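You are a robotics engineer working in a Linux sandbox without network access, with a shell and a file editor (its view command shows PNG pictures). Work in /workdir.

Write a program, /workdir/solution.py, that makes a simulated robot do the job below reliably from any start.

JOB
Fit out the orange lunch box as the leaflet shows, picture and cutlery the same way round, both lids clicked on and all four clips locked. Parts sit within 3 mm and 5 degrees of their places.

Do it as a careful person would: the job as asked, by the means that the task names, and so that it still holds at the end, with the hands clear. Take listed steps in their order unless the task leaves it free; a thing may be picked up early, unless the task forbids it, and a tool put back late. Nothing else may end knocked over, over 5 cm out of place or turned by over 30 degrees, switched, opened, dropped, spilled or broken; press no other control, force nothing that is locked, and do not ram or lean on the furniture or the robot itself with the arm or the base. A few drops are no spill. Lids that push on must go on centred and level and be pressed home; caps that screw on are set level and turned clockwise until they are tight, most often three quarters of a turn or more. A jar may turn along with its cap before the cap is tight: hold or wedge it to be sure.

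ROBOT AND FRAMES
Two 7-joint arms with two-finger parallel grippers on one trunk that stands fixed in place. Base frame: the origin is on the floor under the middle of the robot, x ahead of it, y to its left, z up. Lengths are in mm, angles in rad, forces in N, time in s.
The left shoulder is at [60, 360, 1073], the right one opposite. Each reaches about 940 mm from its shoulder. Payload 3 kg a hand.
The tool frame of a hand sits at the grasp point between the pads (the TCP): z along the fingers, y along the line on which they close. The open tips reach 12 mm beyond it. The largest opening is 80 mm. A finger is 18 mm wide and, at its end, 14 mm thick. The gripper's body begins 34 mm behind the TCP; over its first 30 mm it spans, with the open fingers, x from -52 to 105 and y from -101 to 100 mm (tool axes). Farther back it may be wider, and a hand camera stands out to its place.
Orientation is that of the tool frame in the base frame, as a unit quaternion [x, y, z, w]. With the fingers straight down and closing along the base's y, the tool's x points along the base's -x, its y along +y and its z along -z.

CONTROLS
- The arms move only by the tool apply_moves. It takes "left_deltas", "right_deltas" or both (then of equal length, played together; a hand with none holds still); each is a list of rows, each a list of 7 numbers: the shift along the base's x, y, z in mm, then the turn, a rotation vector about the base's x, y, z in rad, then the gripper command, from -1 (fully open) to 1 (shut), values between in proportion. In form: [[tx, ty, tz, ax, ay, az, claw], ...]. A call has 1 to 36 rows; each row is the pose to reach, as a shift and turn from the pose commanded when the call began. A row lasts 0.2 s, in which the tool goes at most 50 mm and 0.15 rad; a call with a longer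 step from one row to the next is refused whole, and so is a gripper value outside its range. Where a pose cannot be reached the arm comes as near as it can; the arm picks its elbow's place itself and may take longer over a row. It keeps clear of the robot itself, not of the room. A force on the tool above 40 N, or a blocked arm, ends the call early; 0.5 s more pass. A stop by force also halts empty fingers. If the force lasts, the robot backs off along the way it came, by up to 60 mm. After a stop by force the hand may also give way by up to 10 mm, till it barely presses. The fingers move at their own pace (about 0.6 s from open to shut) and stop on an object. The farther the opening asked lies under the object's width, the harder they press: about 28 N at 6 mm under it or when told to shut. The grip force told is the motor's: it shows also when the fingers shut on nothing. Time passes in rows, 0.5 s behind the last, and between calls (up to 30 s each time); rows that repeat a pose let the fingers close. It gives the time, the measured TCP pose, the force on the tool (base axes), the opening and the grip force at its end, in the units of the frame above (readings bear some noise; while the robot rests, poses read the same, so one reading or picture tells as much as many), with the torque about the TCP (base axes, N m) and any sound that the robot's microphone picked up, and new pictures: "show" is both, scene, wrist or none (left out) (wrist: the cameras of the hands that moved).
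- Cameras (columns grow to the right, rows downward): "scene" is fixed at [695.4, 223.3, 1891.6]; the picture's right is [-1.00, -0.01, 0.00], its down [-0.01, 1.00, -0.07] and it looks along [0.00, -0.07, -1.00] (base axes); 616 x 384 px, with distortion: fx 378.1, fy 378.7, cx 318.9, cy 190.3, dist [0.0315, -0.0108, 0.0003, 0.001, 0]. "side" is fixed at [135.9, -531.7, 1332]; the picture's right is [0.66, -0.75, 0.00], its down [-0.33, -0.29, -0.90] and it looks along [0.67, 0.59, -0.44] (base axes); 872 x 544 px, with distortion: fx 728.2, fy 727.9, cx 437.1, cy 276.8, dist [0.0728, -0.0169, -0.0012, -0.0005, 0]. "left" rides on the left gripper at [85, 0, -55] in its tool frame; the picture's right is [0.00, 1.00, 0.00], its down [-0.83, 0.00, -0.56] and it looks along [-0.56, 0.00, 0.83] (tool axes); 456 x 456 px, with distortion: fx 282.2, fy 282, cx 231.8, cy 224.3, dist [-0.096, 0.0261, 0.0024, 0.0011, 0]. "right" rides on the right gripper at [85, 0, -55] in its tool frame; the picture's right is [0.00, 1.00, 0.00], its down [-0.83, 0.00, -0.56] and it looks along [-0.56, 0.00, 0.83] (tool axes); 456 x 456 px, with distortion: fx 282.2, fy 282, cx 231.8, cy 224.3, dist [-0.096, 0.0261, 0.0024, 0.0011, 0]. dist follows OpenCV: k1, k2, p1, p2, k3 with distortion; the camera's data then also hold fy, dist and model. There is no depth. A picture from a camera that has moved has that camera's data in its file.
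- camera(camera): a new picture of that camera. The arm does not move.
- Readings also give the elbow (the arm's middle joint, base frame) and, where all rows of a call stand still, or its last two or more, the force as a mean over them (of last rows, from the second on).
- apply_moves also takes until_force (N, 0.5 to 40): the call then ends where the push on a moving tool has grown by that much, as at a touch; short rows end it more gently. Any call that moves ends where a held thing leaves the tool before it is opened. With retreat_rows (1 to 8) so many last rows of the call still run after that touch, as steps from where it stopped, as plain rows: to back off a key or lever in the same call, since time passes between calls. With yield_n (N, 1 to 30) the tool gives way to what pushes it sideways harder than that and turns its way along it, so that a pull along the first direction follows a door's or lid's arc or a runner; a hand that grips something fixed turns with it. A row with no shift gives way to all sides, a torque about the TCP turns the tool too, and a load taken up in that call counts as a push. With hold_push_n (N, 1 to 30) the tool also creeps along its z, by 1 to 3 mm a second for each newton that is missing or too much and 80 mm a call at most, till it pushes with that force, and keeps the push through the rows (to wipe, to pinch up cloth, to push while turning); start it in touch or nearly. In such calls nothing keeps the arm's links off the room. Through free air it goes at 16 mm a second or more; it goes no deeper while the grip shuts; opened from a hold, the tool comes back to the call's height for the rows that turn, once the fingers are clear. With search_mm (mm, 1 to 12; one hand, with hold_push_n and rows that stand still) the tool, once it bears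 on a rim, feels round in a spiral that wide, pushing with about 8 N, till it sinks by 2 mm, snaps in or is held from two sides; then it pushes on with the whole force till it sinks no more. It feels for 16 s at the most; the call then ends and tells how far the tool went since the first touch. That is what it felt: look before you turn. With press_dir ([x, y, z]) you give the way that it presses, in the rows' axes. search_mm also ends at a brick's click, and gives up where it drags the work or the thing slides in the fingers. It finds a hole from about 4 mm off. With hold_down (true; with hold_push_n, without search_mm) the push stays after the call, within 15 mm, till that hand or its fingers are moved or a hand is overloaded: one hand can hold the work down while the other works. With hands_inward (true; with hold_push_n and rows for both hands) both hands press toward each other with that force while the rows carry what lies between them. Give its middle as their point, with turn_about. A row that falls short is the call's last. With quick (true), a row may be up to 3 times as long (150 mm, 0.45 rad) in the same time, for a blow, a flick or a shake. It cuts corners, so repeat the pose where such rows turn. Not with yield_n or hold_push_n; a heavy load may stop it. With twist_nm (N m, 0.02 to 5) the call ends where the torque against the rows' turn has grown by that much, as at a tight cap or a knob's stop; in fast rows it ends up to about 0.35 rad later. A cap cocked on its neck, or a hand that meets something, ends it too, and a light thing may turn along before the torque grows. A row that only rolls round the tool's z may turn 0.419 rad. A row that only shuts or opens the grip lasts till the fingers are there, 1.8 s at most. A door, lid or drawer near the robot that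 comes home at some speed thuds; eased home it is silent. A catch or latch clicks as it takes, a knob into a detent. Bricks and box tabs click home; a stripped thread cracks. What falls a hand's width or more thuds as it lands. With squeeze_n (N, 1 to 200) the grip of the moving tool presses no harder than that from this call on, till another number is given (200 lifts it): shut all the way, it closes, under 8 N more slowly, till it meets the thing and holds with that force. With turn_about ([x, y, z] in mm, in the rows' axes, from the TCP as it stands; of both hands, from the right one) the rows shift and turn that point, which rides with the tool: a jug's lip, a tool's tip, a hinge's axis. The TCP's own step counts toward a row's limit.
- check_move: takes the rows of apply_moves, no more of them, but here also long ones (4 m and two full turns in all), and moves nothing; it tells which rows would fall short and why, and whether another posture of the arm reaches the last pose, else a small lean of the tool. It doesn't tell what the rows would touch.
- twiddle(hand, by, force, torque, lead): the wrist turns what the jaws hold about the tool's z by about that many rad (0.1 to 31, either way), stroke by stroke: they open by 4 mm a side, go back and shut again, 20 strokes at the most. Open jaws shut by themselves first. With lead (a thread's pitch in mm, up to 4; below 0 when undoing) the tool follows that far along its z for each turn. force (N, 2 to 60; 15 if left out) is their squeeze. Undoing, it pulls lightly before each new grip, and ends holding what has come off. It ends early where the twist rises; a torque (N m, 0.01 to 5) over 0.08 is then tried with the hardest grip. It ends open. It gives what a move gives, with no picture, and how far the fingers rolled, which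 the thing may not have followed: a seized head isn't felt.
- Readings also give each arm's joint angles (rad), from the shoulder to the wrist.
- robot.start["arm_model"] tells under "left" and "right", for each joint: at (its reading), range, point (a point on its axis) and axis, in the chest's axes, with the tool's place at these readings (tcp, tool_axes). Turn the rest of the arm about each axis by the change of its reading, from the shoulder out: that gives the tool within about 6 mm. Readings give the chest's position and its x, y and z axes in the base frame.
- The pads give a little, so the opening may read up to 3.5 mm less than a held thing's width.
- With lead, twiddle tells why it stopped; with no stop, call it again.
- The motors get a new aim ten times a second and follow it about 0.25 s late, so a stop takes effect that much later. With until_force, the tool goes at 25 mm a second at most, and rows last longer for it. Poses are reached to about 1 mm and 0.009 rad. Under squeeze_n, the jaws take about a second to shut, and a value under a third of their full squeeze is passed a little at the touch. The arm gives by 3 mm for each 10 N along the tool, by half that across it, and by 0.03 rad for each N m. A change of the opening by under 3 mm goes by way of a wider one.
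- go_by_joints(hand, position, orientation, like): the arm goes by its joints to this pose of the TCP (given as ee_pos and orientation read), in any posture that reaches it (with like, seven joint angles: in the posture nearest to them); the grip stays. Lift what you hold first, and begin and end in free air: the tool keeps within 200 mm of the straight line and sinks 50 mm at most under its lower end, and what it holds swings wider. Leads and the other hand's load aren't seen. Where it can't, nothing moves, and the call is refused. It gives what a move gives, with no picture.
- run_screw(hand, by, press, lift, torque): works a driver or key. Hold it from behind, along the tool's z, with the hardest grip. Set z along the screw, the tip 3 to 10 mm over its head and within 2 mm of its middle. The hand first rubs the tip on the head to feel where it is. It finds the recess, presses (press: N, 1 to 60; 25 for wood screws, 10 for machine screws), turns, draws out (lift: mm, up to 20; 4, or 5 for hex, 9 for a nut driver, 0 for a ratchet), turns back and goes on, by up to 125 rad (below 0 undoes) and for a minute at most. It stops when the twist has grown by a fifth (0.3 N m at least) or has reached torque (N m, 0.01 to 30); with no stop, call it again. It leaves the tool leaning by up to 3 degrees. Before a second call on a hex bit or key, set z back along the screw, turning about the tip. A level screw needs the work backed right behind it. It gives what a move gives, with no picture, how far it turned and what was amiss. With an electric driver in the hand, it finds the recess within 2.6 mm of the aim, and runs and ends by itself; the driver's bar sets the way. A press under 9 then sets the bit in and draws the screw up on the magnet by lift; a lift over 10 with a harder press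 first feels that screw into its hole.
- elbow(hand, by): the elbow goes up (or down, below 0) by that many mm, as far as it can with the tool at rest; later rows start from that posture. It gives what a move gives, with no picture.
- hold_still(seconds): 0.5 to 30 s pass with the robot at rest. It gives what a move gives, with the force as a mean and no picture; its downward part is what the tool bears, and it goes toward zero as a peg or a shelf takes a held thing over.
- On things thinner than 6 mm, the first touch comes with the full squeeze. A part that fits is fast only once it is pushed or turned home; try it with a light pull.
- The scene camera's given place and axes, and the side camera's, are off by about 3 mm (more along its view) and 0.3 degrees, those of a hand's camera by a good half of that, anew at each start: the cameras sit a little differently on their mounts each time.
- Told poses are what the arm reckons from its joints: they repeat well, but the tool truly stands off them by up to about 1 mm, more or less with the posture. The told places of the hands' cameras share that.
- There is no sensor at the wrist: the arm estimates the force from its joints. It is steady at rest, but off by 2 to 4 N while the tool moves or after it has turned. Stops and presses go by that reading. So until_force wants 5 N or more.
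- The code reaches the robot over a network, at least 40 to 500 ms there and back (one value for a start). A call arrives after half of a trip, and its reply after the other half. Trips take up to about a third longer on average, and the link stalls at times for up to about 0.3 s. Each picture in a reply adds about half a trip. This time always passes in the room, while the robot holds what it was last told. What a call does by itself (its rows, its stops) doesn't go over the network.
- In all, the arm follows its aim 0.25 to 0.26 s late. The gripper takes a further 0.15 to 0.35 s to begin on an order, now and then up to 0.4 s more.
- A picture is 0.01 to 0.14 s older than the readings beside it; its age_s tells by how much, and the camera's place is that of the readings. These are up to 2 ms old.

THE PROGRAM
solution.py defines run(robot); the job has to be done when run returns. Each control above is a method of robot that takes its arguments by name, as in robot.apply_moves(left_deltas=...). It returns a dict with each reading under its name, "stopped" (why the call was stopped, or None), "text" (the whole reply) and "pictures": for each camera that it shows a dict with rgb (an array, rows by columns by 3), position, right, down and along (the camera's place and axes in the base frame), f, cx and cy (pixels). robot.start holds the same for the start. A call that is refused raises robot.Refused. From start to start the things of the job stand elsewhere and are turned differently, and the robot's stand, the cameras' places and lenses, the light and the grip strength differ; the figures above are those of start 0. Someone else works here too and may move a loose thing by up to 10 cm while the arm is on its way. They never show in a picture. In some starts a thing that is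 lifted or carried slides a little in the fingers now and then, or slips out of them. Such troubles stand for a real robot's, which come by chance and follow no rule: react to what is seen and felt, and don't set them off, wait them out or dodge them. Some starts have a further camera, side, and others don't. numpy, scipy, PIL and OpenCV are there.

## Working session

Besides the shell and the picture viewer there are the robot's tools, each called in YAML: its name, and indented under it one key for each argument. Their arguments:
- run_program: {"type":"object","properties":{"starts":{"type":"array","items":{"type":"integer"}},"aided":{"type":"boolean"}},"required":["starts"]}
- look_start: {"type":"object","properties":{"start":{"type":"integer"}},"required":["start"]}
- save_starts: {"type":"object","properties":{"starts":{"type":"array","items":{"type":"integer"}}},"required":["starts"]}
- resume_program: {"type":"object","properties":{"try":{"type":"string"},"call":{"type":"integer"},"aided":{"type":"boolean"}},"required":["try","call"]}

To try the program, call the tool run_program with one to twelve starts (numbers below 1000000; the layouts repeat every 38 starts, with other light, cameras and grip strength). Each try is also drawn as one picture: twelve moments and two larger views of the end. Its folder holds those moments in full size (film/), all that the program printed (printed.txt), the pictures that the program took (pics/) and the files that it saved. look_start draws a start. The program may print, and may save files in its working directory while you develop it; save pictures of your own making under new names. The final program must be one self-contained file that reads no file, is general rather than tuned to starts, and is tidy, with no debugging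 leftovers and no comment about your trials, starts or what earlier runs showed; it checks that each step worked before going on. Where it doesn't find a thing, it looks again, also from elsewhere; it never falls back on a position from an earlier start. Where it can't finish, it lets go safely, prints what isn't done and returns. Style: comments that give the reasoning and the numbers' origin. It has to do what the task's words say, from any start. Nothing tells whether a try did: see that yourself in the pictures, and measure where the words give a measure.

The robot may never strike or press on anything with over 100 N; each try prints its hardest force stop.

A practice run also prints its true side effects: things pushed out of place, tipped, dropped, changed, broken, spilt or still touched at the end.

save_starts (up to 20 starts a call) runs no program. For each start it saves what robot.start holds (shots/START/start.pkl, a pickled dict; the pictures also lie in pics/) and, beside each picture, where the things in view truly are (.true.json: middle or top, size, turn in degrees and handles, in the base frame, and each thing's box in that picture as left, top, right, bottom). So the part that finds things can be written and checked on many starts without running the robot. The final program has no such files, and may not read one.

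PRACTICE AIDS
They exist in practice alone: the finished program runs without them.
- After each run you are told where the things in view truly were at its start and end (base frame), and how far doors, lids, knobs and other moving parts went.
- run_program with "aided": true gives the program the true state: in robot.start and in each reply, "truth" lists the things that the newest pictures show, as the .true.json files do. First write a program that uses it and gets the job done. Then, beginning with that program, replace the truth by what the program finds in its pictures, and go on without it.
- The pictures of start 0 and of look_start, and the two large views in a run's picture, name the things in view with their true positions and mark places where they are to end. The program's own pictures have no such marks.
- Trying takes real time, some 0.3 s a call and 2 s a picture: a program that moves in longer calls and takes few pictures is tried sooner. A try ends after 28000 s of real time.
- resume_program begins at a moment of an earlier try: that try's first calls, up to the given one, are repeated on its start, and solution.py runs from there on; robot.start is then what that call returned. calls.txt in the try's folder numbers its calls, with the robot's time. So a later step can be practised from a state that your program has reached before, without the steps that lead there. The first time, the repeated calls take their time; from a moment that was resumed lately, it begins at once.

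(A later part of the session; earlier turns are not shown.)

View /workdir/dev/m.png

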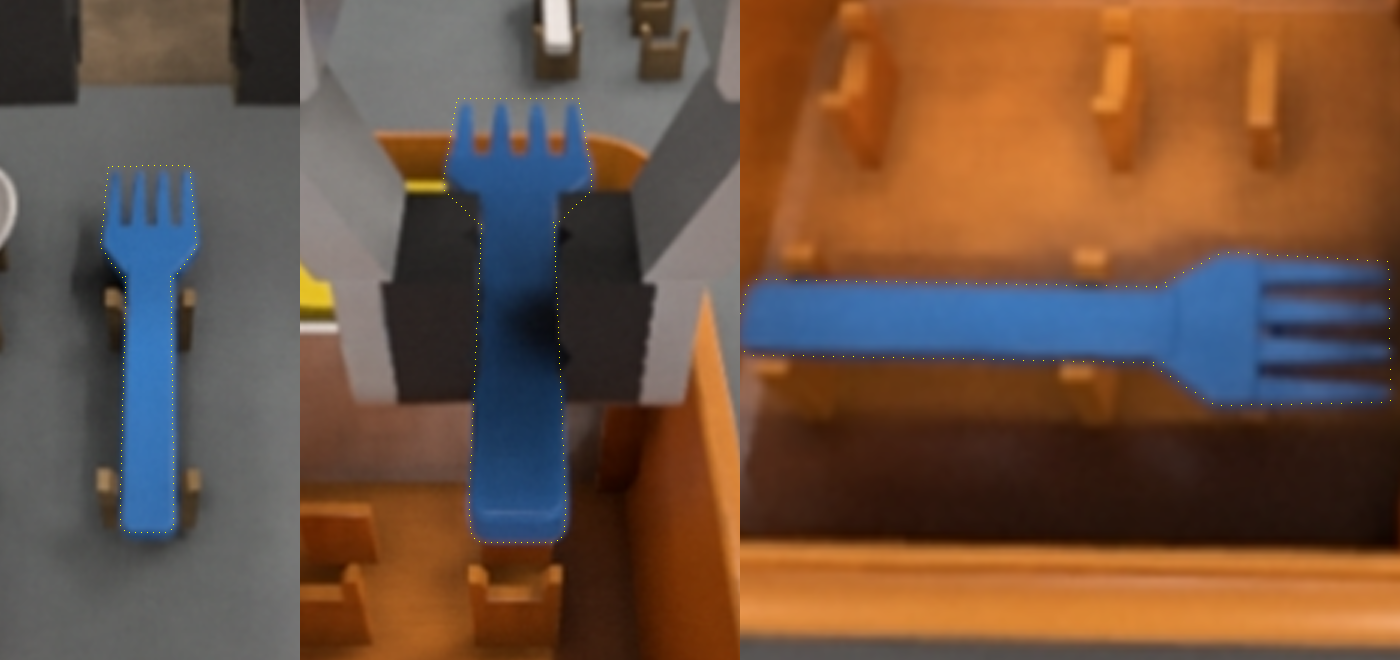

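```bash
cd /workdir/dev && wc -l *.py && cat head.py p0_geo.py p1_parts.py
```

```text
    5 build.py
   60 bundle.py
   35 collect.py
   16 dbg.py
    9 ed.py
   12 exp0.py
   40 geo.py
    2 head.py
   37 kin.py
   48 ld.py
   21 leaf.py
   52 lib0.py
   95 mock.py
   18 mock0.py
   16 mont.py
   83 p0_geo.py
  183 p1_parts.py
  205 p2_vis.py
  143 p3_arm.py
  131 p4_bench.py
  496 p5_job.py
   15 pad.py
   18 pad2.py
    5 t.py
    7 tr.py
   13 why.py
 1765 total
"""Fit out the orange lunch box as its leaflet shows."""

import itertools
import re
from collections import Counter
from dataclasses import dataclass, replace

import cv2
import numpy as np
from scipy.ndimage import gaussian_filter1d
from scipy.spatial.transform import Rotation


class Trouble(Exception):
    """A step did not go as planned; the caller looks again and retries."""


# ------------------------------------------------------------------ geometry
# Poses are 4 x 4 matrices. Lengths are in mm and angles in degrees.

def pose(x=0.0, y=0.0, z=0.0, yaw=0.0, pitch=0.0, roll=0.0):
    result = np.eye(4)
    result[:3, :3] = Rotation.from_euler("ZYX", [yaw, pitch, roll], degrees=True).as_matrix()
    result[:3, 3] = x, y, z
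    return result


def from_vector(vector):
    """The pose for a shift and a rotation vector."""
    result = np.eye(4)
    result[:3, :3] = Rotation.from_rotvec(np.radians(vector[3:])).as_matrix()
    result[:3, 3] = vector[:3]
    return result


def to_vector(frame):
    return np.r_[frame[:3, 3], np.degrees(Rotation.from_matrix(frame[:3, :3]).as_rotvec())]


def relative(frame, other):
    """The pose of other as seen from frame."""
    return np.linalg.solve(frame, other)


def apart(a, b):
    """Distance and angle between two poses."""
    vector = to_vector(relative(a, b))
    return np.linalg.norm(vector[:3]), np.linalg.norm(vector[3:])


def placed(frame, points):
    return np.asarray(points, float) @ frame[:3, :3].T + frame[:3, 3]


def raised(frame, by):
    return pose(z=by) @ frame


def lean(frame):
    """Angle of a frame's z axis from the upright."""
    return np.degrees(np.arccos(np.clip(frame[2, 2], -1, 1)))


def yaw_of(frame):
    return np.degrees(np.arctan2(frame[1, 0] - frame[0, 1], frame[0, 0] + frame[1, 1]))


def tilt_of(frame):
    """The level rotation vector that is left of an orientation without its yaw."""
    return to_vector(frame @ pose(yaw=-yaw_of(frame)))[3:5]


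def wrapped(angle, period=360):
    return (angle + period / 2) % period - period / 2


DOWN = pose(pitch=180)


def hand(x=0.0, y=0.0, z=0.0, yaw=0.0, pitch=0.0, roll=0.0):
    """A tool pose with the fingers down. At yaw 0 they close along y, with the
    camera on the -x side; pitch then swings the tips away from the camera."""
    return pose(x, y, z, yaw, -pitch, roll) @ DOWN


# --------------------------------------------------------------------- parts
# Each part's frame has its origin in the middle of its underside and, once the
# part is in place, the box's axes: x across the box, y toward the cutlery end.
# Sizes are measured on the parts; places come from the leaflet's drawings.

def ring(half_x, half_y, radius, z):
    """Points round a level rectangle with rounded corners."""
    angles = np.radians([quarter + a for quarter in range(0, 360, 90) for a in np.linspace(0.1, 89.9, 7)])
    ways = np.c_[np.cos(angles), np.sin(angles)]
    return np.c_[np.sign(ways) * [half_x - radius, half_y - radius] + ways * radius, np.full(len(ways), z)]


def solid(*sections, y=0.0):
    """A convex body, as the points of its level sections."""
    return np.vstack([ring(*section) for section in sections]) + [0, y, 0]


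def block(x, y, z, frame=np.eye(4)):
    """A cuboid with these spans, as the pose of its middle and its half sizes."""
    spans = np.array([x, y, z], float)
    return frame @ pose(*spans.mean(axis=1)), np.ptp(spans, axis=1) / 2


def corners(cuboid):
    frame, half = cuboid
    return placed(frame, half * list(itertools.product((-1, 1), repeat=3)))


def both_ways(x, y, z):
    return [block(x, y, z), block(x, y, z, pose(yaw=180))]


@dataclass(eq=False, repr=False)
class Grip:
    tool: np.ndarray     # the tool's pose in the part's frame
    width: float         # what the opening reads when the part is held
    enter: float         # the opening on the way in
    leave: float         # the opening to let go
    hold: float = 0.0    # the opening asked for while holding
    butt: float = 0.0    # the fingers come down this far off and then slide up against the part
    cost: float = 0.0
    hang: np.ndarray = None   # the part's pose in the tool frame once it is lifted

    def __post_init__(self):
        if self.hang is None:
            self.hang = np.linalg.inv(self.tool)


@dataclass(eq=False, repr=False)
class Part:
    name: str
    colour: str
    solids: list                # what the cameras see of it
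    blocks: list                # what the hands must avoid
    symmetric: bool = True      # whether half a turn makes no difference
    goal: np.ndarray = None     # its place in the box
    holder: tuple = None        # the work board's support for it, if it has one
    entry: float = 0.0          # from this height over its place it may touch something
    guided: float = 1.8         # from this height down it drops home by itself
    grips: tuple = ()           # grips that fit into the box
    spare_grips: tuple = ()     # grips that only serve to bring it nearer
    sharp: object = None        # (points, eye) -> which points of its outline to trust
    marks: tuple = ()           # coloured spots that tell which way round it lies

    def turns(self, frame):
        return [frame, frame @ pose(yaw=180)] if self.symmetric else [frame]


SLANTS = range(-50, 51, 10)   # a slanted hand reaches up to 90 mm farther than an upright one


def outside_grips(length, width, heights):
    """Grips across a small part. The higher ones keep the tips off a step beside it."""
    return tuple(
        Grip(pose(yaw=yaw) @ hand(x=shift, z=z + 0.02 * abs(pitch), pitch=pitch), size - 1,
             min(size + 14, 80), min(size + 8, 80),
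             cost=abs(pitch) / 15 + abs(shift) / 10 + (size == length) + (z - heights[0]) / 2)
        for size, yaws, shifts in ((width, (0, 180), (0, 10, -10, 20, -20)), (length, (90, -90), (0, 9, -9)))
        for yaw in yaws for shift in shifts for pitch in SLANTS for z in heights)


def wall_grips(length, width, z):
    """Pinches on a tub's wall. If the hand leans outward too, the tub tips up as the fingers shut."""
    walls = [pose(yaw=yaw) @ pose(shift, size / 2, z)
             for size, yaws, shifts in ((width, (0, 180), (0, 14, -14)), (length, (90, -90), [0]))
             for yaw in yaws for shift in shifts]
    tools = [(hand(yaw=yaw, pitch=pitch), abs(pitch) / 15) for yaw in (0, 180) for pitch in SLANTS]
    return tuple(
        Grip(wall @ pose(roll=-out) @ tool, 1, 22, 14, cost=3 + cost + out / 8,
             hang=np.linalg.inv(wall @ pose(roll=-4) @ tool))   # the wall itself leans by 4 degrees
        for wall in walls for tool, cost in tools for out in (4, 12, 20))


BOX = Part(
    "orange box", "orange", symmetric=False, goal=pose(),
    sharp=lambda points, eye: points[:, 2] < 45,   # the flange; highlights blur the rim above it
    solids=[solid((62.4, 101.3, 29.5, 42.3), (62.4, 101.3, 29.5, 44.2), (56.3, 95.3, 23.4, 50)),
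            solid((49, 88, 17, 0), (56, 95, 23, 42))],
    blocks=[block((-50, 50), (-89, 89), (0, 3)),
            *both_ways((53.8, 62.5), (-95, 95), (25, 50)), *both_ways((49, 54), (-89, 89), (0, 25)),
            *both_ways((-56, 56), (92.8, 101.5), (25, 50)), *both_ways((-50, 50), (88, 93), (0, 25))])
CRADLES = [block((x - 9, x + 9), (y - 2, y + 2), (3, 20)) for x in (-20, 20) for y in (8, 31.5, 72.5)]
BOX.blocks += CRADLES

# In the shade the divider's faces are as grey as the board; its top edge is always bright.
DIVIDER = Part(
    "divider", "white", goal=pose(0, -18, 3), holder=(-5, -160, 0), entry=40, guided=15,
    solids=[solid((48.7, 1.4, 0.1, 43.7))],
    sharp=lambda points, eye: points[:, 0] * np.sign(eye[0]) < 47.4,   # the near end runs on down the end face
    blocks=[block((-51, 51), (-1.5, 1.5), (0, 44))],
    grips=tuple(Grip(hand(z=39, yaw=yaw, pitch=pitch), 2.2, 20, 14, cost=abs(pitch) / 8)
                for yaw in (0, 180) for pitch in (0, 8, -8, 16, -16)))

# The box leaves no room for a finger beside the tub, so the fingers spread inside it.
TUB = Part(
    "tub", "green", goal=pose(0, -54, 3), entry=52, guided=6,
    solids=[solid((36.6, 25.6, 12.4, 31.7), (34.4, 23.4, 10.4, 0))],
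    blocks=[block((-36.5, 36.5), (-19, 19), (0, 32)), block((-30, 30), (-25.5, 25.5), (0, 32))],
    grips=tuple(Grip(hand(z=31, yaw=yaw), width, width - 12, width - 10, hold=width + 8, cost=cost)
                for yaw, width, cost in ((0, 18.2, 0), (180, 18.2, 0), (90, 40.8, 1), (-90, 40.8, 1))),
    spare_grips=outside_grips(73, 51, [28]) + wall_grips(72, 50, 28))

# Held by its ends and by its top 4 mm only: the fingers thicken upward, and any
# deeper they would wedge inside the box's rim, which is 107.6 wide.
TUB_LID = Part(
    "tub lid", "yellow", goal=pose(0, -54, 32.6), entry=20,
    solids=[solid((37.8, 26.8, 13.8, 3.5), (37.8, 26.8, 13.8, 11.3))],
    blocks=[block((-38, 38), (-20, 20), (3, 12)), block((-31, 31), (-27, 27), (3, 12))],
    grips=tuple(Grip(hand(z=20.5, yaw=yaw), 75, 80, 79) for yaw in (90, -90)),
    spare_grips=outside_grips(76, 54, [15, 17, 19]))

# In the box their sides mirror its orange; only the tub's rim and the lid's top stand out.
SEEN_IN_BOX = {TUB: replace(TUB, sharp=lambda points, eye: points[:, 2] > 28),
               TUB_LID: replace(TUB_LID, colour="light", solids=[solid((37.6, 26.6, 13.6, 11.5))])}

# Between the two cradles, and shallow, so that the fingers' flare stays over the rim.
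# The higher grip is for a piece that lies flat on the board.
HANDLE = solid((4.75, 30, 1.5, 0), (4.75, 30, 1.5, 3.6), y=14.6)
HANDLE_GRIPS = tuple(Grip(hand(y=16, z=z, yaw=yaw), 8.8, 18, 14, cost=cost)
                     for z, cost in ((10, 0), (13, 2)) for yaw in (90, -90))
CUTLERY_BLOCKS = [block((-5, 5), (-15, 45), (0, 4)), block((-12, 12), (-45, -15), (0, 5))]

FORK = Part(
    "fork", "blue", symmetric=False, goal=pose(-20, 36, 20), holder=(-80, -285, 12), entry=14,
    solids=[HANDLE, np.array([[side * x, y, z] for side in (1, -1) for z in (0.3, 2.3)
                              for x, y in ((5, -12), (10.5, -21.3), (9.6, -45))])],
    blocks=CUTLERY_BLOCKS, grips=HANDLE_GRIPS)

SPOON = Part(
    "spoon", "white", symmetric=False, goal=pose(20, 36, 20), holder=(-38, -285, 12), entry=14,
    solids=[HANDLE, ring(1, 1, 1, 5) * [12.2, 16.3, 1] + [0, -29, 0]],
    blocks=CUTLERY_BLOCKS, grips=HANDLE_GRIPS)

# The lid is too wide for the jaws, so they take an end clip by its two ends. The
# fingers' sides butt against the lid's skirt, or the hinge would fold; it droops
# by 3 degrees. What the cameras follow is the picture inside the red frame.
LID = Part(
    "box lid", "not red", symmetric=False, goal=pose(0, 0, 46), holder=(-10, 250, 25), entry=18,
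    solids=[solid((53.1, 92.1, 20, 8.4))],
    blocks=[block((-63, 63), (-102, 102), (0, 10)),
            *both_ways((63, 86), (-53, 53), (4, 17)), *both_ways((-27, 27), (102, 125), (4, 17))],
    grips=tuple(Grip(pose(yaw=yaw) @ hand(y=111, z=10.5, yaw=-90), 54.2, 62, 64, butt=3,
                     hang=relative(hand(y=111, z=10.5, yaw=-90, pitch=3), pose(yaw=yaw))) for yaw in (0, 180)),
    marks=(("green", (17, -26, 8.4)), ("red", (21.5, 61, 8.4))))

CONTENTS = DIVIDER, TUB, TUB_LID, FORK, SPOON
PARTS = *CONTENTS, LID   # in the leaflet's order

# The workplace, from the box's spot on the work board.
FURNITURE = [
    block((-127, 700), (-1500, 1500), (-200, -9)),              # bench
    block((-125, 85), (-380, 380), (-100, 0)),                  # work board
    block((-25, 15), (-168, -152), (0, 10)),                    # the divider's stand
    *(block((-90, -28), (y - 2, y + 2), (0, top))               # cutlery rests
      for y, top in ((-248.5, 18), (-289.5, 18), (-313, 12))),
    block((-55, 35), (170, 330), (0, 30)),                      # the lid's block
    block((-6, 200), (-202, 230), (0, 315), pose(98, 0, -9, pitch=30)),   # leaflet, with 6 mm to spare
    block((-86, 300), (-1300, -554), (-9, 1200)),               # shelf rack, with 6 mm to spare
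    block((185, 700), (-1500, -345), (-9, 15)),                 # flat things behind the board
    block((235, 700), (-345, 1500), (-9, 15)),
    block((300, 700), (-1500, 1500), (-9, 300))]                # tall things along the wall
```

```bash
cd /workdir/dev && cat p2_vis.py p3_arm.py dbg.py
```

```text
# -------------------------------------------------------------------- vision

CAMERA_AT = np.array([85.0, 0.0, -55.0])   # a hand camera's nominal place in the tool frame

# Per colour: the hue, how far it may stray, and the least saturation. The bench
# and the wooden rests share the box's hue, but stay under its saturation.
COLOURS = {"red": (3, 14, 0.35), "orange": (29, 16, 0.55), "yellow": (54, 14, 0.45),
           "green": (115, 40, 0.25), "blue": (214, 20, 0.3)}


def ramp(value, low, high):
    return np.clip((value - low) / (high - low), 0, 1)


def sample(image, pixels):
    """The image's values at an array of pixels, rows by columns by 2."""
    return cv2.remap(image, pixels.astype(np.float32), None, cv2.INTER_LINEAR, borderMode=cv2.BORDER_REPLICATE)


def finger_solids(width):
    """The fingers in the tool frame: pads 18 wide and 14 thick, on arms that flare outward."""
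    def section(z, half_x, inner, outer):
        return [[x, width / 2 + y, z] for x in (-half_x, half_x) for y in (inner, outer)]
    pad = section(12, 9, 0, 14) + section(-4.5, 9, 0, 17)
    root = section(-4.5, 9, 8, 17) + section(-24, 10, 12, 26) + section(-34, 10, 10, 27)
    return [np.array(piece) * [1, side, 1] for piece in (pad, root) for side in (1, -1)]


class View:
    """A picture freed of lens distortion, with its camera's pose."""

    def __init__(self, picture, eye=None):
        height, width = picture["rgb"].shape[:2]
        lens = np.array([[picture["f"], 0, picture["cx"]],
                         [0, picture.get("fy", picture["f"]), picture["cy"]], [0, 0, 1]])
        border = 20   # room for what the lens has drawn inward
        self.focal, self.centre = lens.diagonal()[:2], lens[:2, 2] + border
        source, _ = cv2.initUndistortRectifyMap(
            lens, np.array(picture.get("dist", [0] * 5), float), None,
            lens + [[0, 0, border], [0, 0, border], [0, 0, 0]],
            (width + 2 * border, height + 2 * border), cv2.CV_32FC2)
        self.rgb = sample(np.asarray(picture["rgb"], np.float32) / 255, source)
        self.hidden = ((source < 2) | (source > [width - 3, height - 3])).any(axis=2).astype(np.uint8)
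        self.eye = np.array(picture["position"] if eye is None else eye, float)
        self.axes = np.array([picture["right"], picture["down"], picture["along"]], float)
        self.scores = {}

    def project(self, points):
        local = (points - self.eye) @ self.axes.T
        return local[..., :2] / np.maximum(local[..., 2:], 5) * self.focal + self.centre

    def on_level(self, pixel, z):
        """The point at height z that a pixel shows."""
        ray = np.r_[(pixel - self.centre) / self.focal, 1] @ self.axes
        return self.eye + ray * (z - self.eye[2]) / min(ray[2], -0.05)

    def scale(self, point):
        """Pixels per mm at a point."""
        return self.focal[0] / max((point - self.eye) @ self.axes[2], 30)

    def cover(self, solids, frame, grow=0):
        """The mask of the pixels that these bodies would fill."""
        mask = np.zeros_like(self.hidden)
        for points in solids:
            hull = cv2.convexHull(np.int32(np.round(self.project(placed(frame, points)))))
            cv2.fillConvexPoly(mask, hull, 1)
            if grow:
                cv2.polylines(mask, [hull], True, 1, 2 * grow)
        return mask

    def score(self, colour):
        """An image that falls by about 1 from a part of this colour to what lies behind it."""
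        if colour not in self.scores:
            smooth = cv2.GaussianBlur(self.rgb, (0, 0), 0.7)
            if colour in ("white", "light"):   # only a ratio holds in any light: half as bright again
                score = np.log((smooth.min(axis=2) if colour == "white" else smooth[..., 1]) + 0.05) / np.log(1.5)
            elif colour.startswith("not "):
                score = 1 - self.score(colour[4:])
            else:
                hue, saturation, value = cv2.split(cv2.cvtColor(smooth, cv2.COLOR_RGB2HSV))
                middle, stray, least = COLOURS[colour]
                score = (ramp(np.abs(wrapped(hue - middle)), stray + 4, stray - 4)
                         * ramp(saturation, least - 0.1, least + 0.1) * ramp(value, 0.05, 0.12))
            self.scores[colour] = score.astype(np.float32)
        return self.scores[colour]

    def along(self, starts, ends):
        """Points about 2 px apart along these lines, with the lines' normals in the picture."""
        way = self.project(ends) - self.project(starts)
        length = np.linalg.norm(way, axis=1) + 1e-9
        run = np.r_[0, np.cumsum(np.minimum(length, 600))]
        share, line = np.modf(np.interp(np.arange(1, run[-1], 2), run, np.arange(len(run))))
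        line = line.astype(int)
        normals = way[:, ::-1] * [1, -1] / length[:, None]
        return starts[line] + share[:, None] * (ends - starts)[line], normals[line]

    def outline(self, part, frame):
        """Points on a part's silhouette, with its outward normals."""
        hulls = []
        for points in part.solids:
            points = placed(frame, points)
            hulls.append(points[cv2.convexHull(np.float32(self.project(points)), returnPoints=False)[:, 0]])
        points, normals = self.along(np.vstack(hulls), np.vstack([np.roll(h, -1, axis=0) for h in hulls]))
        keep = sample(self.cover(part.solids, frame), (self.project(points) + 2.5 * normals)[None])[0] == 0
        if part.sharp:
            keep &= part.sharp(*(placed(np.linalg.inv(frame), p) for p in (points, self.eye)))
        return points[keep], normals[keep]

    def edges(self, colour, pixels, normals, reach, hidden):
        """How far along each normal the colour ends, whether it does, and whether that can be seen."""
        steps = np.arange(-reach - 2.5, reach + 2.6, 0.5)
        probes = pixels[:, None] + steps[:, None] * normals[:, None]
        score = sample(self.score(colour), probes)
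        blocked = cv2.dilate(sample(hidden, probes), np.ones((1, 11)))[:, 5:-5] > 0
        # The score says which edge is the part's; the raw colours say more exactly where it lies.
        fall = np.clip(np.maximum(score[:, :-10], score[:, 2:-8]) - score[:, 10:], 0, 1) * ~blocked
        slope = np.linalg.norm(gaussian_filter1d(sample(self.rgb, probes), 1.6, axis=1, order=1), axis=2)
        peak = (slope[:, 5:-5] >= slope[:, 4:-6]) & (slope[:, 5:-5] > slope[:, 6:-4])
        merit = peak * fall * np.sqrt(slope[:, 5:-5]) * (1 - 0.4 * (steps[5:-5] / reach) ** 2)
        rows, best = np.arange(len(pixels)), merit.argmax(axis=1)
        before, at, after = (slope[rows, best + k] for k in (4, 5, 6))
        fine = np.clip((after - before) / np.maximum(2 * at - before - after, 1e-9), -1, 1) / 4
        seen = ~blocked[:, blocked.shape[1] // 2]
        found = seen & (fall * peak > 0.25)[rows, best] & (at > 0.008)   # twice the grain's slope
        return steps[best + 5] + fine, found, seen

    def align(self, colour, outline, guess, doubt, hidden):
        """Move a model until its edges lie on the picture's (Gauss-Newton, robust weights).

        doubt: how far the guess may be off along and about the model's x, y and z.
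        Gives the pose, the share of the visible edges that match, and the share that is visible."""
        change, doubt = np.zeros(6), np.array(doubt, float)
        first = np.clip(2 * doubt[:2].max() * self.scale(guess[:3, 3]), 4, 24)
        for reach in np.r_[np.geomspace(first, 3, 8).round(), 3]:
            frame = guess @ from_vector(change)
            points, normals = outline(frame)
            pixels = self.project(points)
            offset, found, seen = self.edges(colour, pixels, normals, reach, hidden)
            if found.sum() < 12:
                return guess, 0.0, seen.mean()
            local = placed(np.linalg.inv(frame), points)
            rates = np.stack([((self.project(placed(guess @ from_vector(change + nudge), local)) - pixels)
                               * normals).sum(axis=1) / 0.01 for nudge in np.eye(6) * 0.01], axis=1)
            step = np.zeros(6)
            for width in (reach, reach / 2, reach / 4):
                # Neighbouring edge points err alike: all together count as 12 readings of 0.35 px.
                weight = found / (1 + ((offset - rates @ step) / width) ** 2) ** 2 * 100 / found.sum()
                step = np.linalg.solve(rates.T * weight @ rates + np.diag(doubt ** -2),
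                                       rates.T * weight @ offset - change / doubt ** 2)
            change += step
        matched = found * np.exp(-((offset - rates @ step) / 2) ** 2)
        self.last = pixels, normals, offset, found, seen, matched > .6  #DBG
        return guess @ from_vector(change), matched.sum() / seen.sum(), seen.mean()

    def fit(self, part, guess, doubt, hidden=0):
        return self.align(part.colour, lambda frame: self.outline(part, frame), guess, doubt, self.hidden | hidden)

    def shows_marks(self, part, frame):
        return all(sample(self.score(colour), self.project(placed(frame, [[point]])))[0, 0] > 0.3
                   for colour, point in part.marks)

    def blobs(self, colour):
        """Outlines of the patches of a colour; for white, at several levels of brightness."""
        score = self.score(colour)
        levels = np.arange(np.percentile(score, 25), score.max(), 0.4) if colour == "white" else [0.5]
        for level in levels:
            mask = np.uint8((score > level) & (self.hidden == 0))
            for contour in cv2.findContours(mask, cv2.RETR_LIST, cv2.CHAIN_APPROX_SIMPLE)[0]:
                if cv2.contourArea(contour, oriented=True) < -40:   # holes run the other way round
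                    yield contour

    def guesses(self, part, contour, level, attitude):
        """Poses that lay the part's silhouette over a patch, each with the share of overlap."""
        def middle(mask):
            moments = cv2.moments(mask, True)
            return np.array([moments["m10"], moments["m01"]]) / max(moments["m00"], 1)

        patch = cv2.drawContours(np.zeros_like(self.hidden), [contour], 0, 1, -1)
        points = placed(attitude, np.vstack(part.solids))
        height = level + np.ptp(points[:, 2]) / 2
        spot = self.on_level(middle(patch), height)
        for yaw in range(0, 180 if part.symmetric and lean(attitude) < 1 else 360, 10):
            frame = pose(*spot, yaw) @ pose(*-points.mean(axis=0)) @ attitude
            frame = pose(*spot - self.on_level(middle(self.cover(part.solids, frame)), height)) @ frame
            mask = self.cover(part.solids, frame) & ~self.hidden
            if self.shows_marks(part, frame):
                yield cv2.countNonZero(mask & patch) / cv2.countNonZero(mask | patch), frame

    def roughness(self, blocks, frame):
        """How much edge there is where these blocks would be seen."""
        grey = cv2.GaussianBlur(self.rgb.mean(axis=2), (0, 0), 1)
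        return np.hypot(*np.gradient(grey))[self.cover(map(corners, blocks), frame, 2) > 0].mean()

    def camera_error(self, tool, width):
        """How far a hand camera sits off its nominal place, from where it sees the
        borders between the dark pads and the light fingers; None if they don't show."""
        y, top = width / 2 + 9.3, -4.1
        starts = [[9, y, top + 13], [7, y, top], [9, -y, top + 1.5], [-7, -y, top]]
        ends = [[9, y, top + 1.5], [-7, y, top], [9, -y, top + 13], [7, -y, top]]
        fingers, match, _ = self.align(
            "not white", lambda frame: self.along(placed(frame, starts), placed(frame, ends)),
            tool, (3, 3, 3, 0.01, 0.01, 0.01), self.hidden)
        return -relative(tool, fingers)[:3, 3] if match > 0.85 else None


# ---------------------------------------------------------------------- arms

ROW_TURN = 7.0        # a row may turn 0.15 rad (8.6 degrees)
CALL_ROWS = 22        # keeps a call under half a turn, where rotation vectors are unambiguous
TOUCH = 6             # N; the force reading is off by up to 4 N on the move
TIPS = 12             # the fingertips reach this far beyond the TCP
WRIST_BACK, WRIST_ASIDE = 207, 88   # the wrist from the TCP, read off the arm model
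WRIST_RANGE = 250, 700              # from the shoulder; the elbow's stop is at 707
TWIST_RANGE = 150                   # the last joint goes 164 degrees each way


def grid(xs, ys, zs, radius=0):
    return [(*point, radius) for point in itertools.product(xs, ys, zs)]


# The hand behind the fingers, as balls (x, y, z, radius) in the tool frame.
HAND_BALLS = np.array(
    grid((-8, 8), np.linspace(-90, 90, 13), [-44], 10)             # gripper body
    + grid([0], np.linspace(-72, 72, 7), (-64, -90), 29)
    + grid([-42], np.linspace(-36, 36, 5), (-55, -80), 10)         # sensor box
    + grid([90], (-28, 0, 28), [-70], 22) + grid([55], [0], [-100], 15)   # camera and its stalk
    + grid([0], [0], (-140, -200, -260), 55))                      # last link


class Arm:
    """One arm: its readings, its straight moves and its hand camera."""

    def __init__(self, robot, name, heard):
        self.robot, self.name, self.heard = robot, name, heard
        self.side = 1 if name == "left" else -1
        self.reply = robot.start
        self.shoulder = (np.array(robot.start["arm_model"][name]["point"][0])
                         @ np.array(robot.start["chest axes"]) + robot.start["chest position"])
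        self.rest = hand(*self.shoulder + [320, 90 * self.side, -70])
        self.aim, self.readings = self.pose, 1
        self.opening = 80.0
        self.camera_errors = []

    @property
    def pose(self):
        result = pose(*self.reply[self.name + "_ee_pos"])
        result[:3, :3] = Rotation.from_quat(self.reply[self.name + "_orientation"]).as_matrix()
        return result

    @property
    def width(self):
        return self.reply[self.name + "_grip_width"]

    def wrist(self, tool):
        toward = placed(np.linalg.inv(tool), self.shoulder)[:2]
        return placed(tool, [*toward * WRIST_ASIDE / np.linalg.norm(toward), -WRIST_BACK])

    def stretch(self, tool):
        return np.linalg.norm(self.wrist(tool) - self.shoulder)

    def twist(self, tool):
        """The tool's yaw, as that at the last joint's mid-range and the turn away from it."""
        dx, dy, _ = tool[:3, 3] - self.shoulder
        middle = np.degrees(np.arctan2(dy, dx)) - 45 * self.side
        return middle, wrapped(yaw_of(tool @ DOWN) - middle)

    def reaches(self, tool, slack=0):
        return (WRIST_RANGE[0] - slack < self.stretch(tool) < WRIST_RANGE[1] + slack
                and abs(self.twist(tool)[1]) < TWIST_RANGE + slack)

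    def balls(self, tool, opening):
        """Fingers, hand and forearm as balls in the base frame."""
        fingers = np.vstack([np.r_[piece, (piece[4:] + piece[:-4]) / 2] for piece in finger_solids(opening)])
        wrist = self.wrist(tool)
        forearm = np.linspace(wrist, (wrist + self.shoulder) / 2 + [0, 0, 100], 5)
        return np.vstack([np.c_[placed(tool, fingers), np.zeros(len(fingers))],
                          np.c_[placed(tool, HAND_BALLS[:, :3]), HAND_BALLS[:, 3]],
                          np.c_[forearm, np.full(len(forearm), 70)]])

    def path(self, poses, step):
        """Row poses along straight lines; the yaw goes the way round that the last joint allows."""
        marks = [np.r_[p[:3, 3], tilt_of(p @ DOWN), sum(self.twist(p))] for p in poses]
        rows = []
        for a, b in zip(marks, marks[1:]):
            count = max(np.linalg.norm((b - a)[:3]) / step, np.linalg.norm((b - a)[3:]) / ROW_TURN)
            for mark in np.linspace(a, b, int(count) + 2)[1:]:
                rows.append(from_vector(np.r_[mark[:5], 0]) @ hand(yaw=mark[5]))
        return rows

    def deltas(self, rows):
        back, claw = np.linalg.inv(self.aim), 1 - self.opening / 40
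        return {self.name + "_deltas": [
            np.r_[(row - self.aim)[:3, 3], np.radians(to_vector(row @ back)[3:]), claw].tolist() for row in rows]}

    def play(self, rows, **options):
        """Send rows; tells why the robot stopped early, if it did."""
        moves = max(apart(self.aim, rows[-1])) > 0.01
        self.reply = self.robot.apply_moves(**self.deltas(rows), **options)
        for line in re.findall(r"heard:(.*)", self.reply["text"]):
            self.heard += re.findall(r"snap|pop|click", line)
        trace(self, rows[-1])  #DBG
        # Rows count from the commanded pose, which is not told. Each move ends some
        # 0.4 mm off it, differently each time, so it is estimated as a running mean.
        if self.reply["stopped"] or max(apart(self.pose, rows[-1])) > 3:
            self.aim, self.readings = self.pose, 0
        elif moves:
            self.readings = min(self.readings + 1, 6)
            self.aim = rows[-1] @ from_vector(to_vector(relative(rows[-1], self.pose)) / self.readings)
        return self.reply["stopped"]

    def move(self, *targets, step=45):
        rows = self.path([self.aim, *targets], step)
        for first in range(0, len(rows), CALL_ROWS):
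            call = rows[first:first + CALL_ROWS]
            stopped = self.play(call)
            if stopped or max(apart(self.pose, call[-1])) > 6:
                raise Trouble(f"the {self.name} arm did not get there: {stopped or 'out of reach'}")

    def feel(self, target, beyond=0.0, force=TOUCH):
        """Go slowly to a pose and on by so much, until something is touched; tells whether it was.

        A stop acts 0.25 s late, so the last stretch goes at 5 mm/s: that adds only about 4 N."""
        way = (target - self.aim)[:3, 3]
        way /= np.linalg.norm(way)
        near = pose(*-way * min(4, apart(self.aim, target)[0])) @ target
        rows = self.path([self.aim, near], 3) + self.path([near, pose(*way * beyond) @ target], 1)
        return bool(self.play(rows, until_force=force))

    def fingers(self, opening):
        self.opening = opening
        self.play([self.aim])

    def view(self, picture):
        """The hand camera sits 1 to 3 mm off its nominal place; the fingers show by how much."""
        view = View(picture, placed(self.pose, CAMERA_AT))
        if self.width > 79 and (error := view.camera_error(self.pose, 80)) is not None:
            self.camera_errors.append(error)
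        if self.camera_errors:
            view.eye = placed(self.pose, CAMERA_AT + np.median(self.camera_errors, axis=0))
        view.hidden |= view.cover(finger_solids(self.width), self.pose, 2)
        return view

    def look(self):
        reply = self.robot.camera(camera=self.name)
        shot(self, reply)  #DBG
        return self.view(reply["pictures"][self.name])


import pickle
LOG=open('log.txt','w'); ORIGIN=np.zeros(3)
np.set_printoptions(suppress=True,precision=1,linewidth=200)
def log(*a): print(*a,file=LOG,flush=True)
def trace(arm,target):
    L=arm.reply;h=arm.name
    known=('left_','right_','chest','t:','pictures')
    extra=[l[:150] for l in L['text'].split('\n') if not l.startswith(known) and 'joints allow' not in l and 'so far' not in l]
    y,t=yaw_of(arm.pose@DOWN),tilt_of(arm.pose@DOWN); w=arm.wrist(arm.pose)-arm.shoulder; e=np.array(L[h+"_elbow"])-arm.shoulder; dev=(w[0]*e[1]-w[1]*e[0])/np.hypot(*w[:2])
    log('   ',L['t'],h[0],arm.pose[:3,3]-ORIGIN,'e%d'%dev,'yaw %.1f'%y,t,'err',(arm.pose-target)[:3,3],'F',*L[h+'_ft_force'],'w',L[h+'_grip_width'],L[h+'_gripper_force'],*extra)
SHOTS=[]
def shot(arm,r):
    SHOTS.append((arm.name,arm.pose,arm.width,list(arm.camera_errors),ORIGIN.copy())); pickle.dump(SHOTS,open('shots.pkl','wb'))
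    T=r.get('truth') or []; T=T['things'] if isinstance(T,dict) else T
    keep={'lunch box divider':'div','pickle tub':'tub','pickle tub lid':'tlid','small fork':'fork','small spoon':'spoon','balloon lunch box lid':'lid','orange lunch box':'box'}
    log('  LOOK',len(SHOTS)-1,*['| %s %d %d %d y%d t%d'%(keep[t['name']],*t['centre'],t['yaw']+90,t.get('tilt',0)) for t in T if t['name'] in keep])
```

```bash
cd /workdir/dev && cat p4_bench.py
```

```text
# --------------------------------------------------------------------- bench

MATCH = 0.65   # a part counts as seen when this share of its visible outline lies on edges


class Bench:
    """What is where, as last seen."""

    def __init__(self, frame):
        self.frame = frame   # the box's spot on the work board
        self.where = {}

    def blocks(self, without):
        return [(self.where[part] @ frame, half)
                for part in self.where if part is not without for frame, half in part.blocks]

    def clearance(self, without=None):
        """A function that tells how far some balls keep from everything known."""
        blocks = self.blocks(without) + [(self.frame @ frame, half) for frame, half in FURNITURE]
        into = np.linalg.inv([frame for frame, _ in blocks])
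        halves = np.array([half for _, half in blocks])

        def gap(balls):
            over = np.abs(into[:, :3, :3] @ balls[:, :3].T + into[:, :3, 3:]) - halves[:, :, None]
            return (np.linalg.norm(np.maximum(over, 0), axis=1) + np.minimum(over.max(axis=1), 0) - balls[:, 3]).min()
        return gap

    def in_box(self, point):
        x, y, _ = placed(np.linalg.inv(self.where.get(BOX, self.frame)), point)
        return abs(x) < 60 and abs(y) < 100

    def holds(self, part):
        return part in self.where and self.in_box(self.where[part][:3, 3])

    def level(self, part, point):
        """The height of the part's underside if it lies flat at this point."""
        x, y, _ = placed(np.linalg.inv(self.frame), point)
        if part is BOX:
            height = 0
        elif self.in_box(point):
            height = part.goal[2, 3]
        elif part.holder and np.hypot(x - part.holder[0], y - part.holder[1]) < 30:
            height = part.holder[2]
        else:
            height = 0 if x < 85 and abs(y) < 380 else -9
        return self.frame[2, 3] + height

    def plausible(self, part, point):
        """Whether the point lies in the work area; the leaflet's pictures and the clutter behind don't."""
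        x, y, z = placed(np.linalg.inv(self.frame), point)
        if part is BOX:
            return abs(x) < 300 and abs(z) < 80
        return -140 < x < (100 if -200 < y < 230 else 230) and abs(y) < 570 and -30 < z < 80

    def occluders(self, view, part, frame):
        """The mask of the other parts' blocks that stand between the camera and this part."""
        points, front = placed(frame, np.vstack(part.solids)), []
        for middle, half in self.blocks(part):
            local = placed(np.linalg.inv(middle), np.r_[[view.eye], points])
            outside = np.c_[local - half, -local - half]
            if outside[0, outside[1:].min(axis=0).argmax()] < 0:
                front.append(corners((middle, half)))
        return view.cover(front, np.eye(4), 2)

    def fit(self, view, part, guess, doubt):
        model = SEEN_IN_BOX.get(part, part) if self.in_box(guess[:3, 3]) else part
        return view.fit(model, guess, doubt, self.occluders(view, part, guess))

    def measure(self, view, part, guess, doubt=4):
        """The part's pose near a guess and how well it matches. One picture tells height
        and tilt poorly, so the part is taken to lie flat unless that fits clearly worse."""
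        free, free_match, seen = self.fit(view, part, guess, (doubt, doubt, 2 * doubt, 10, 10, 5))
        level = pose(*free[:2, 3], self.level(part, free[:3, 3]), yaw_of(free))
        flat, match, _ = self.fit(view, part, level, (3, 3, 0.6, 0.1, 0.1, 3))
        flat = pose(*flat[:2, 3], level[2, 3], yaw_of(flat))
        log('  measure', part.name, 'free %.2f flat %.2f seen %.2f' % (free_match, match, seen), to_vector(relative(self.frame, flat)), 'free-flat', to_vector(relative(flat, free)))  #DBG
        if seen < 0.3 or not view.shows_marks(part, free):
            return guess, 0.0
        alike = match > free_match - 0.05 or max(apart(flat, free)) < 2
        return (flat, match) if alike or lean(free) > 30 else (free, free_match)

    def find(self, view, part):
        """Search the whole picture for a part; gives its pose or None."""
        sides = np.sort(np.ptp(np.vstack(part.solids), axis=0))
        guesses = []
        for contour in view.blobs(part.colour):
            middle, size, _ = cv2.minAreaRect(contour)
            spot = view.on_level(np.array(middle), self.frame[2, 3] + 15)
            short, long = np.sort(size) / view.scale(spot)
            # Under 55 px a shape can't be told from its look-alikes.
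            if (self.plausible(part, spot) and max(size) > 55
                    and 0.55 < long / sides[2] < 1.7 and short < 1.6 * np.hypot(*sides[:2])):
                guesses += view.guesses(part, contour, self.level(part, spot), np.eye(4))
        best, best_match = None, MATCH + 0.1
        for overlap, guess in sorted(guesses, key=lambda entry: -entry[0])[:5]:
            if overlap > 0.5:
                frame, match = self.measure(view, part, self.fit(view, part, guess, (8, 8, 8, 4, 4, 6))[0])
                if match > best_match and self.plausible(part, frame[:3, 3]):
                    best, best_match = frame, match
        return best

    def update(self, view, part):
        """Look for a part where it was, then in the whole picture; forget its place if it isn't there."""
        before = self.where.get(part)
        frame, match = (None, 0) if before is None else self.measure(view, part, before)
        if match < MATCH:
            frame = self.find(view, part)
        if frame is None:
            if part is not BOX:
                self.where.pop(part, None)
            return False
        self.shift(part, frame)
        return True

    def confirm(self, view, part):
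        """Touch up a well-known pose from a picture that shows only some of the part."""
        before = self.where[part]
        frame, match, seen = self.fit(view, part, before, (1, 1, 0.4, 0.1, 0.1, 0.7))
        log('  confirm', part.name, '%.2f seen %.2f' % (match, seen), to_vector(relative(before, frame)))  #DBG
        if match > MATCH:
            self.shift(part, pose(*frame[:2, 3], before[2, 3], yaw_of(frame)))
        return match > MATCH

    def shift(self, part, frame):
        """Note a part's new pose; what is in the box goes along with it."""
        if part is BOX and BOX in self.where:
            motion = frame @ np.linalg.inv(self.where[BOX])
            self.where.update({other: motion @ at for other, at in self.where.items() if self.in_box(at[:3, 3])})
        self.where[part] = frame
```

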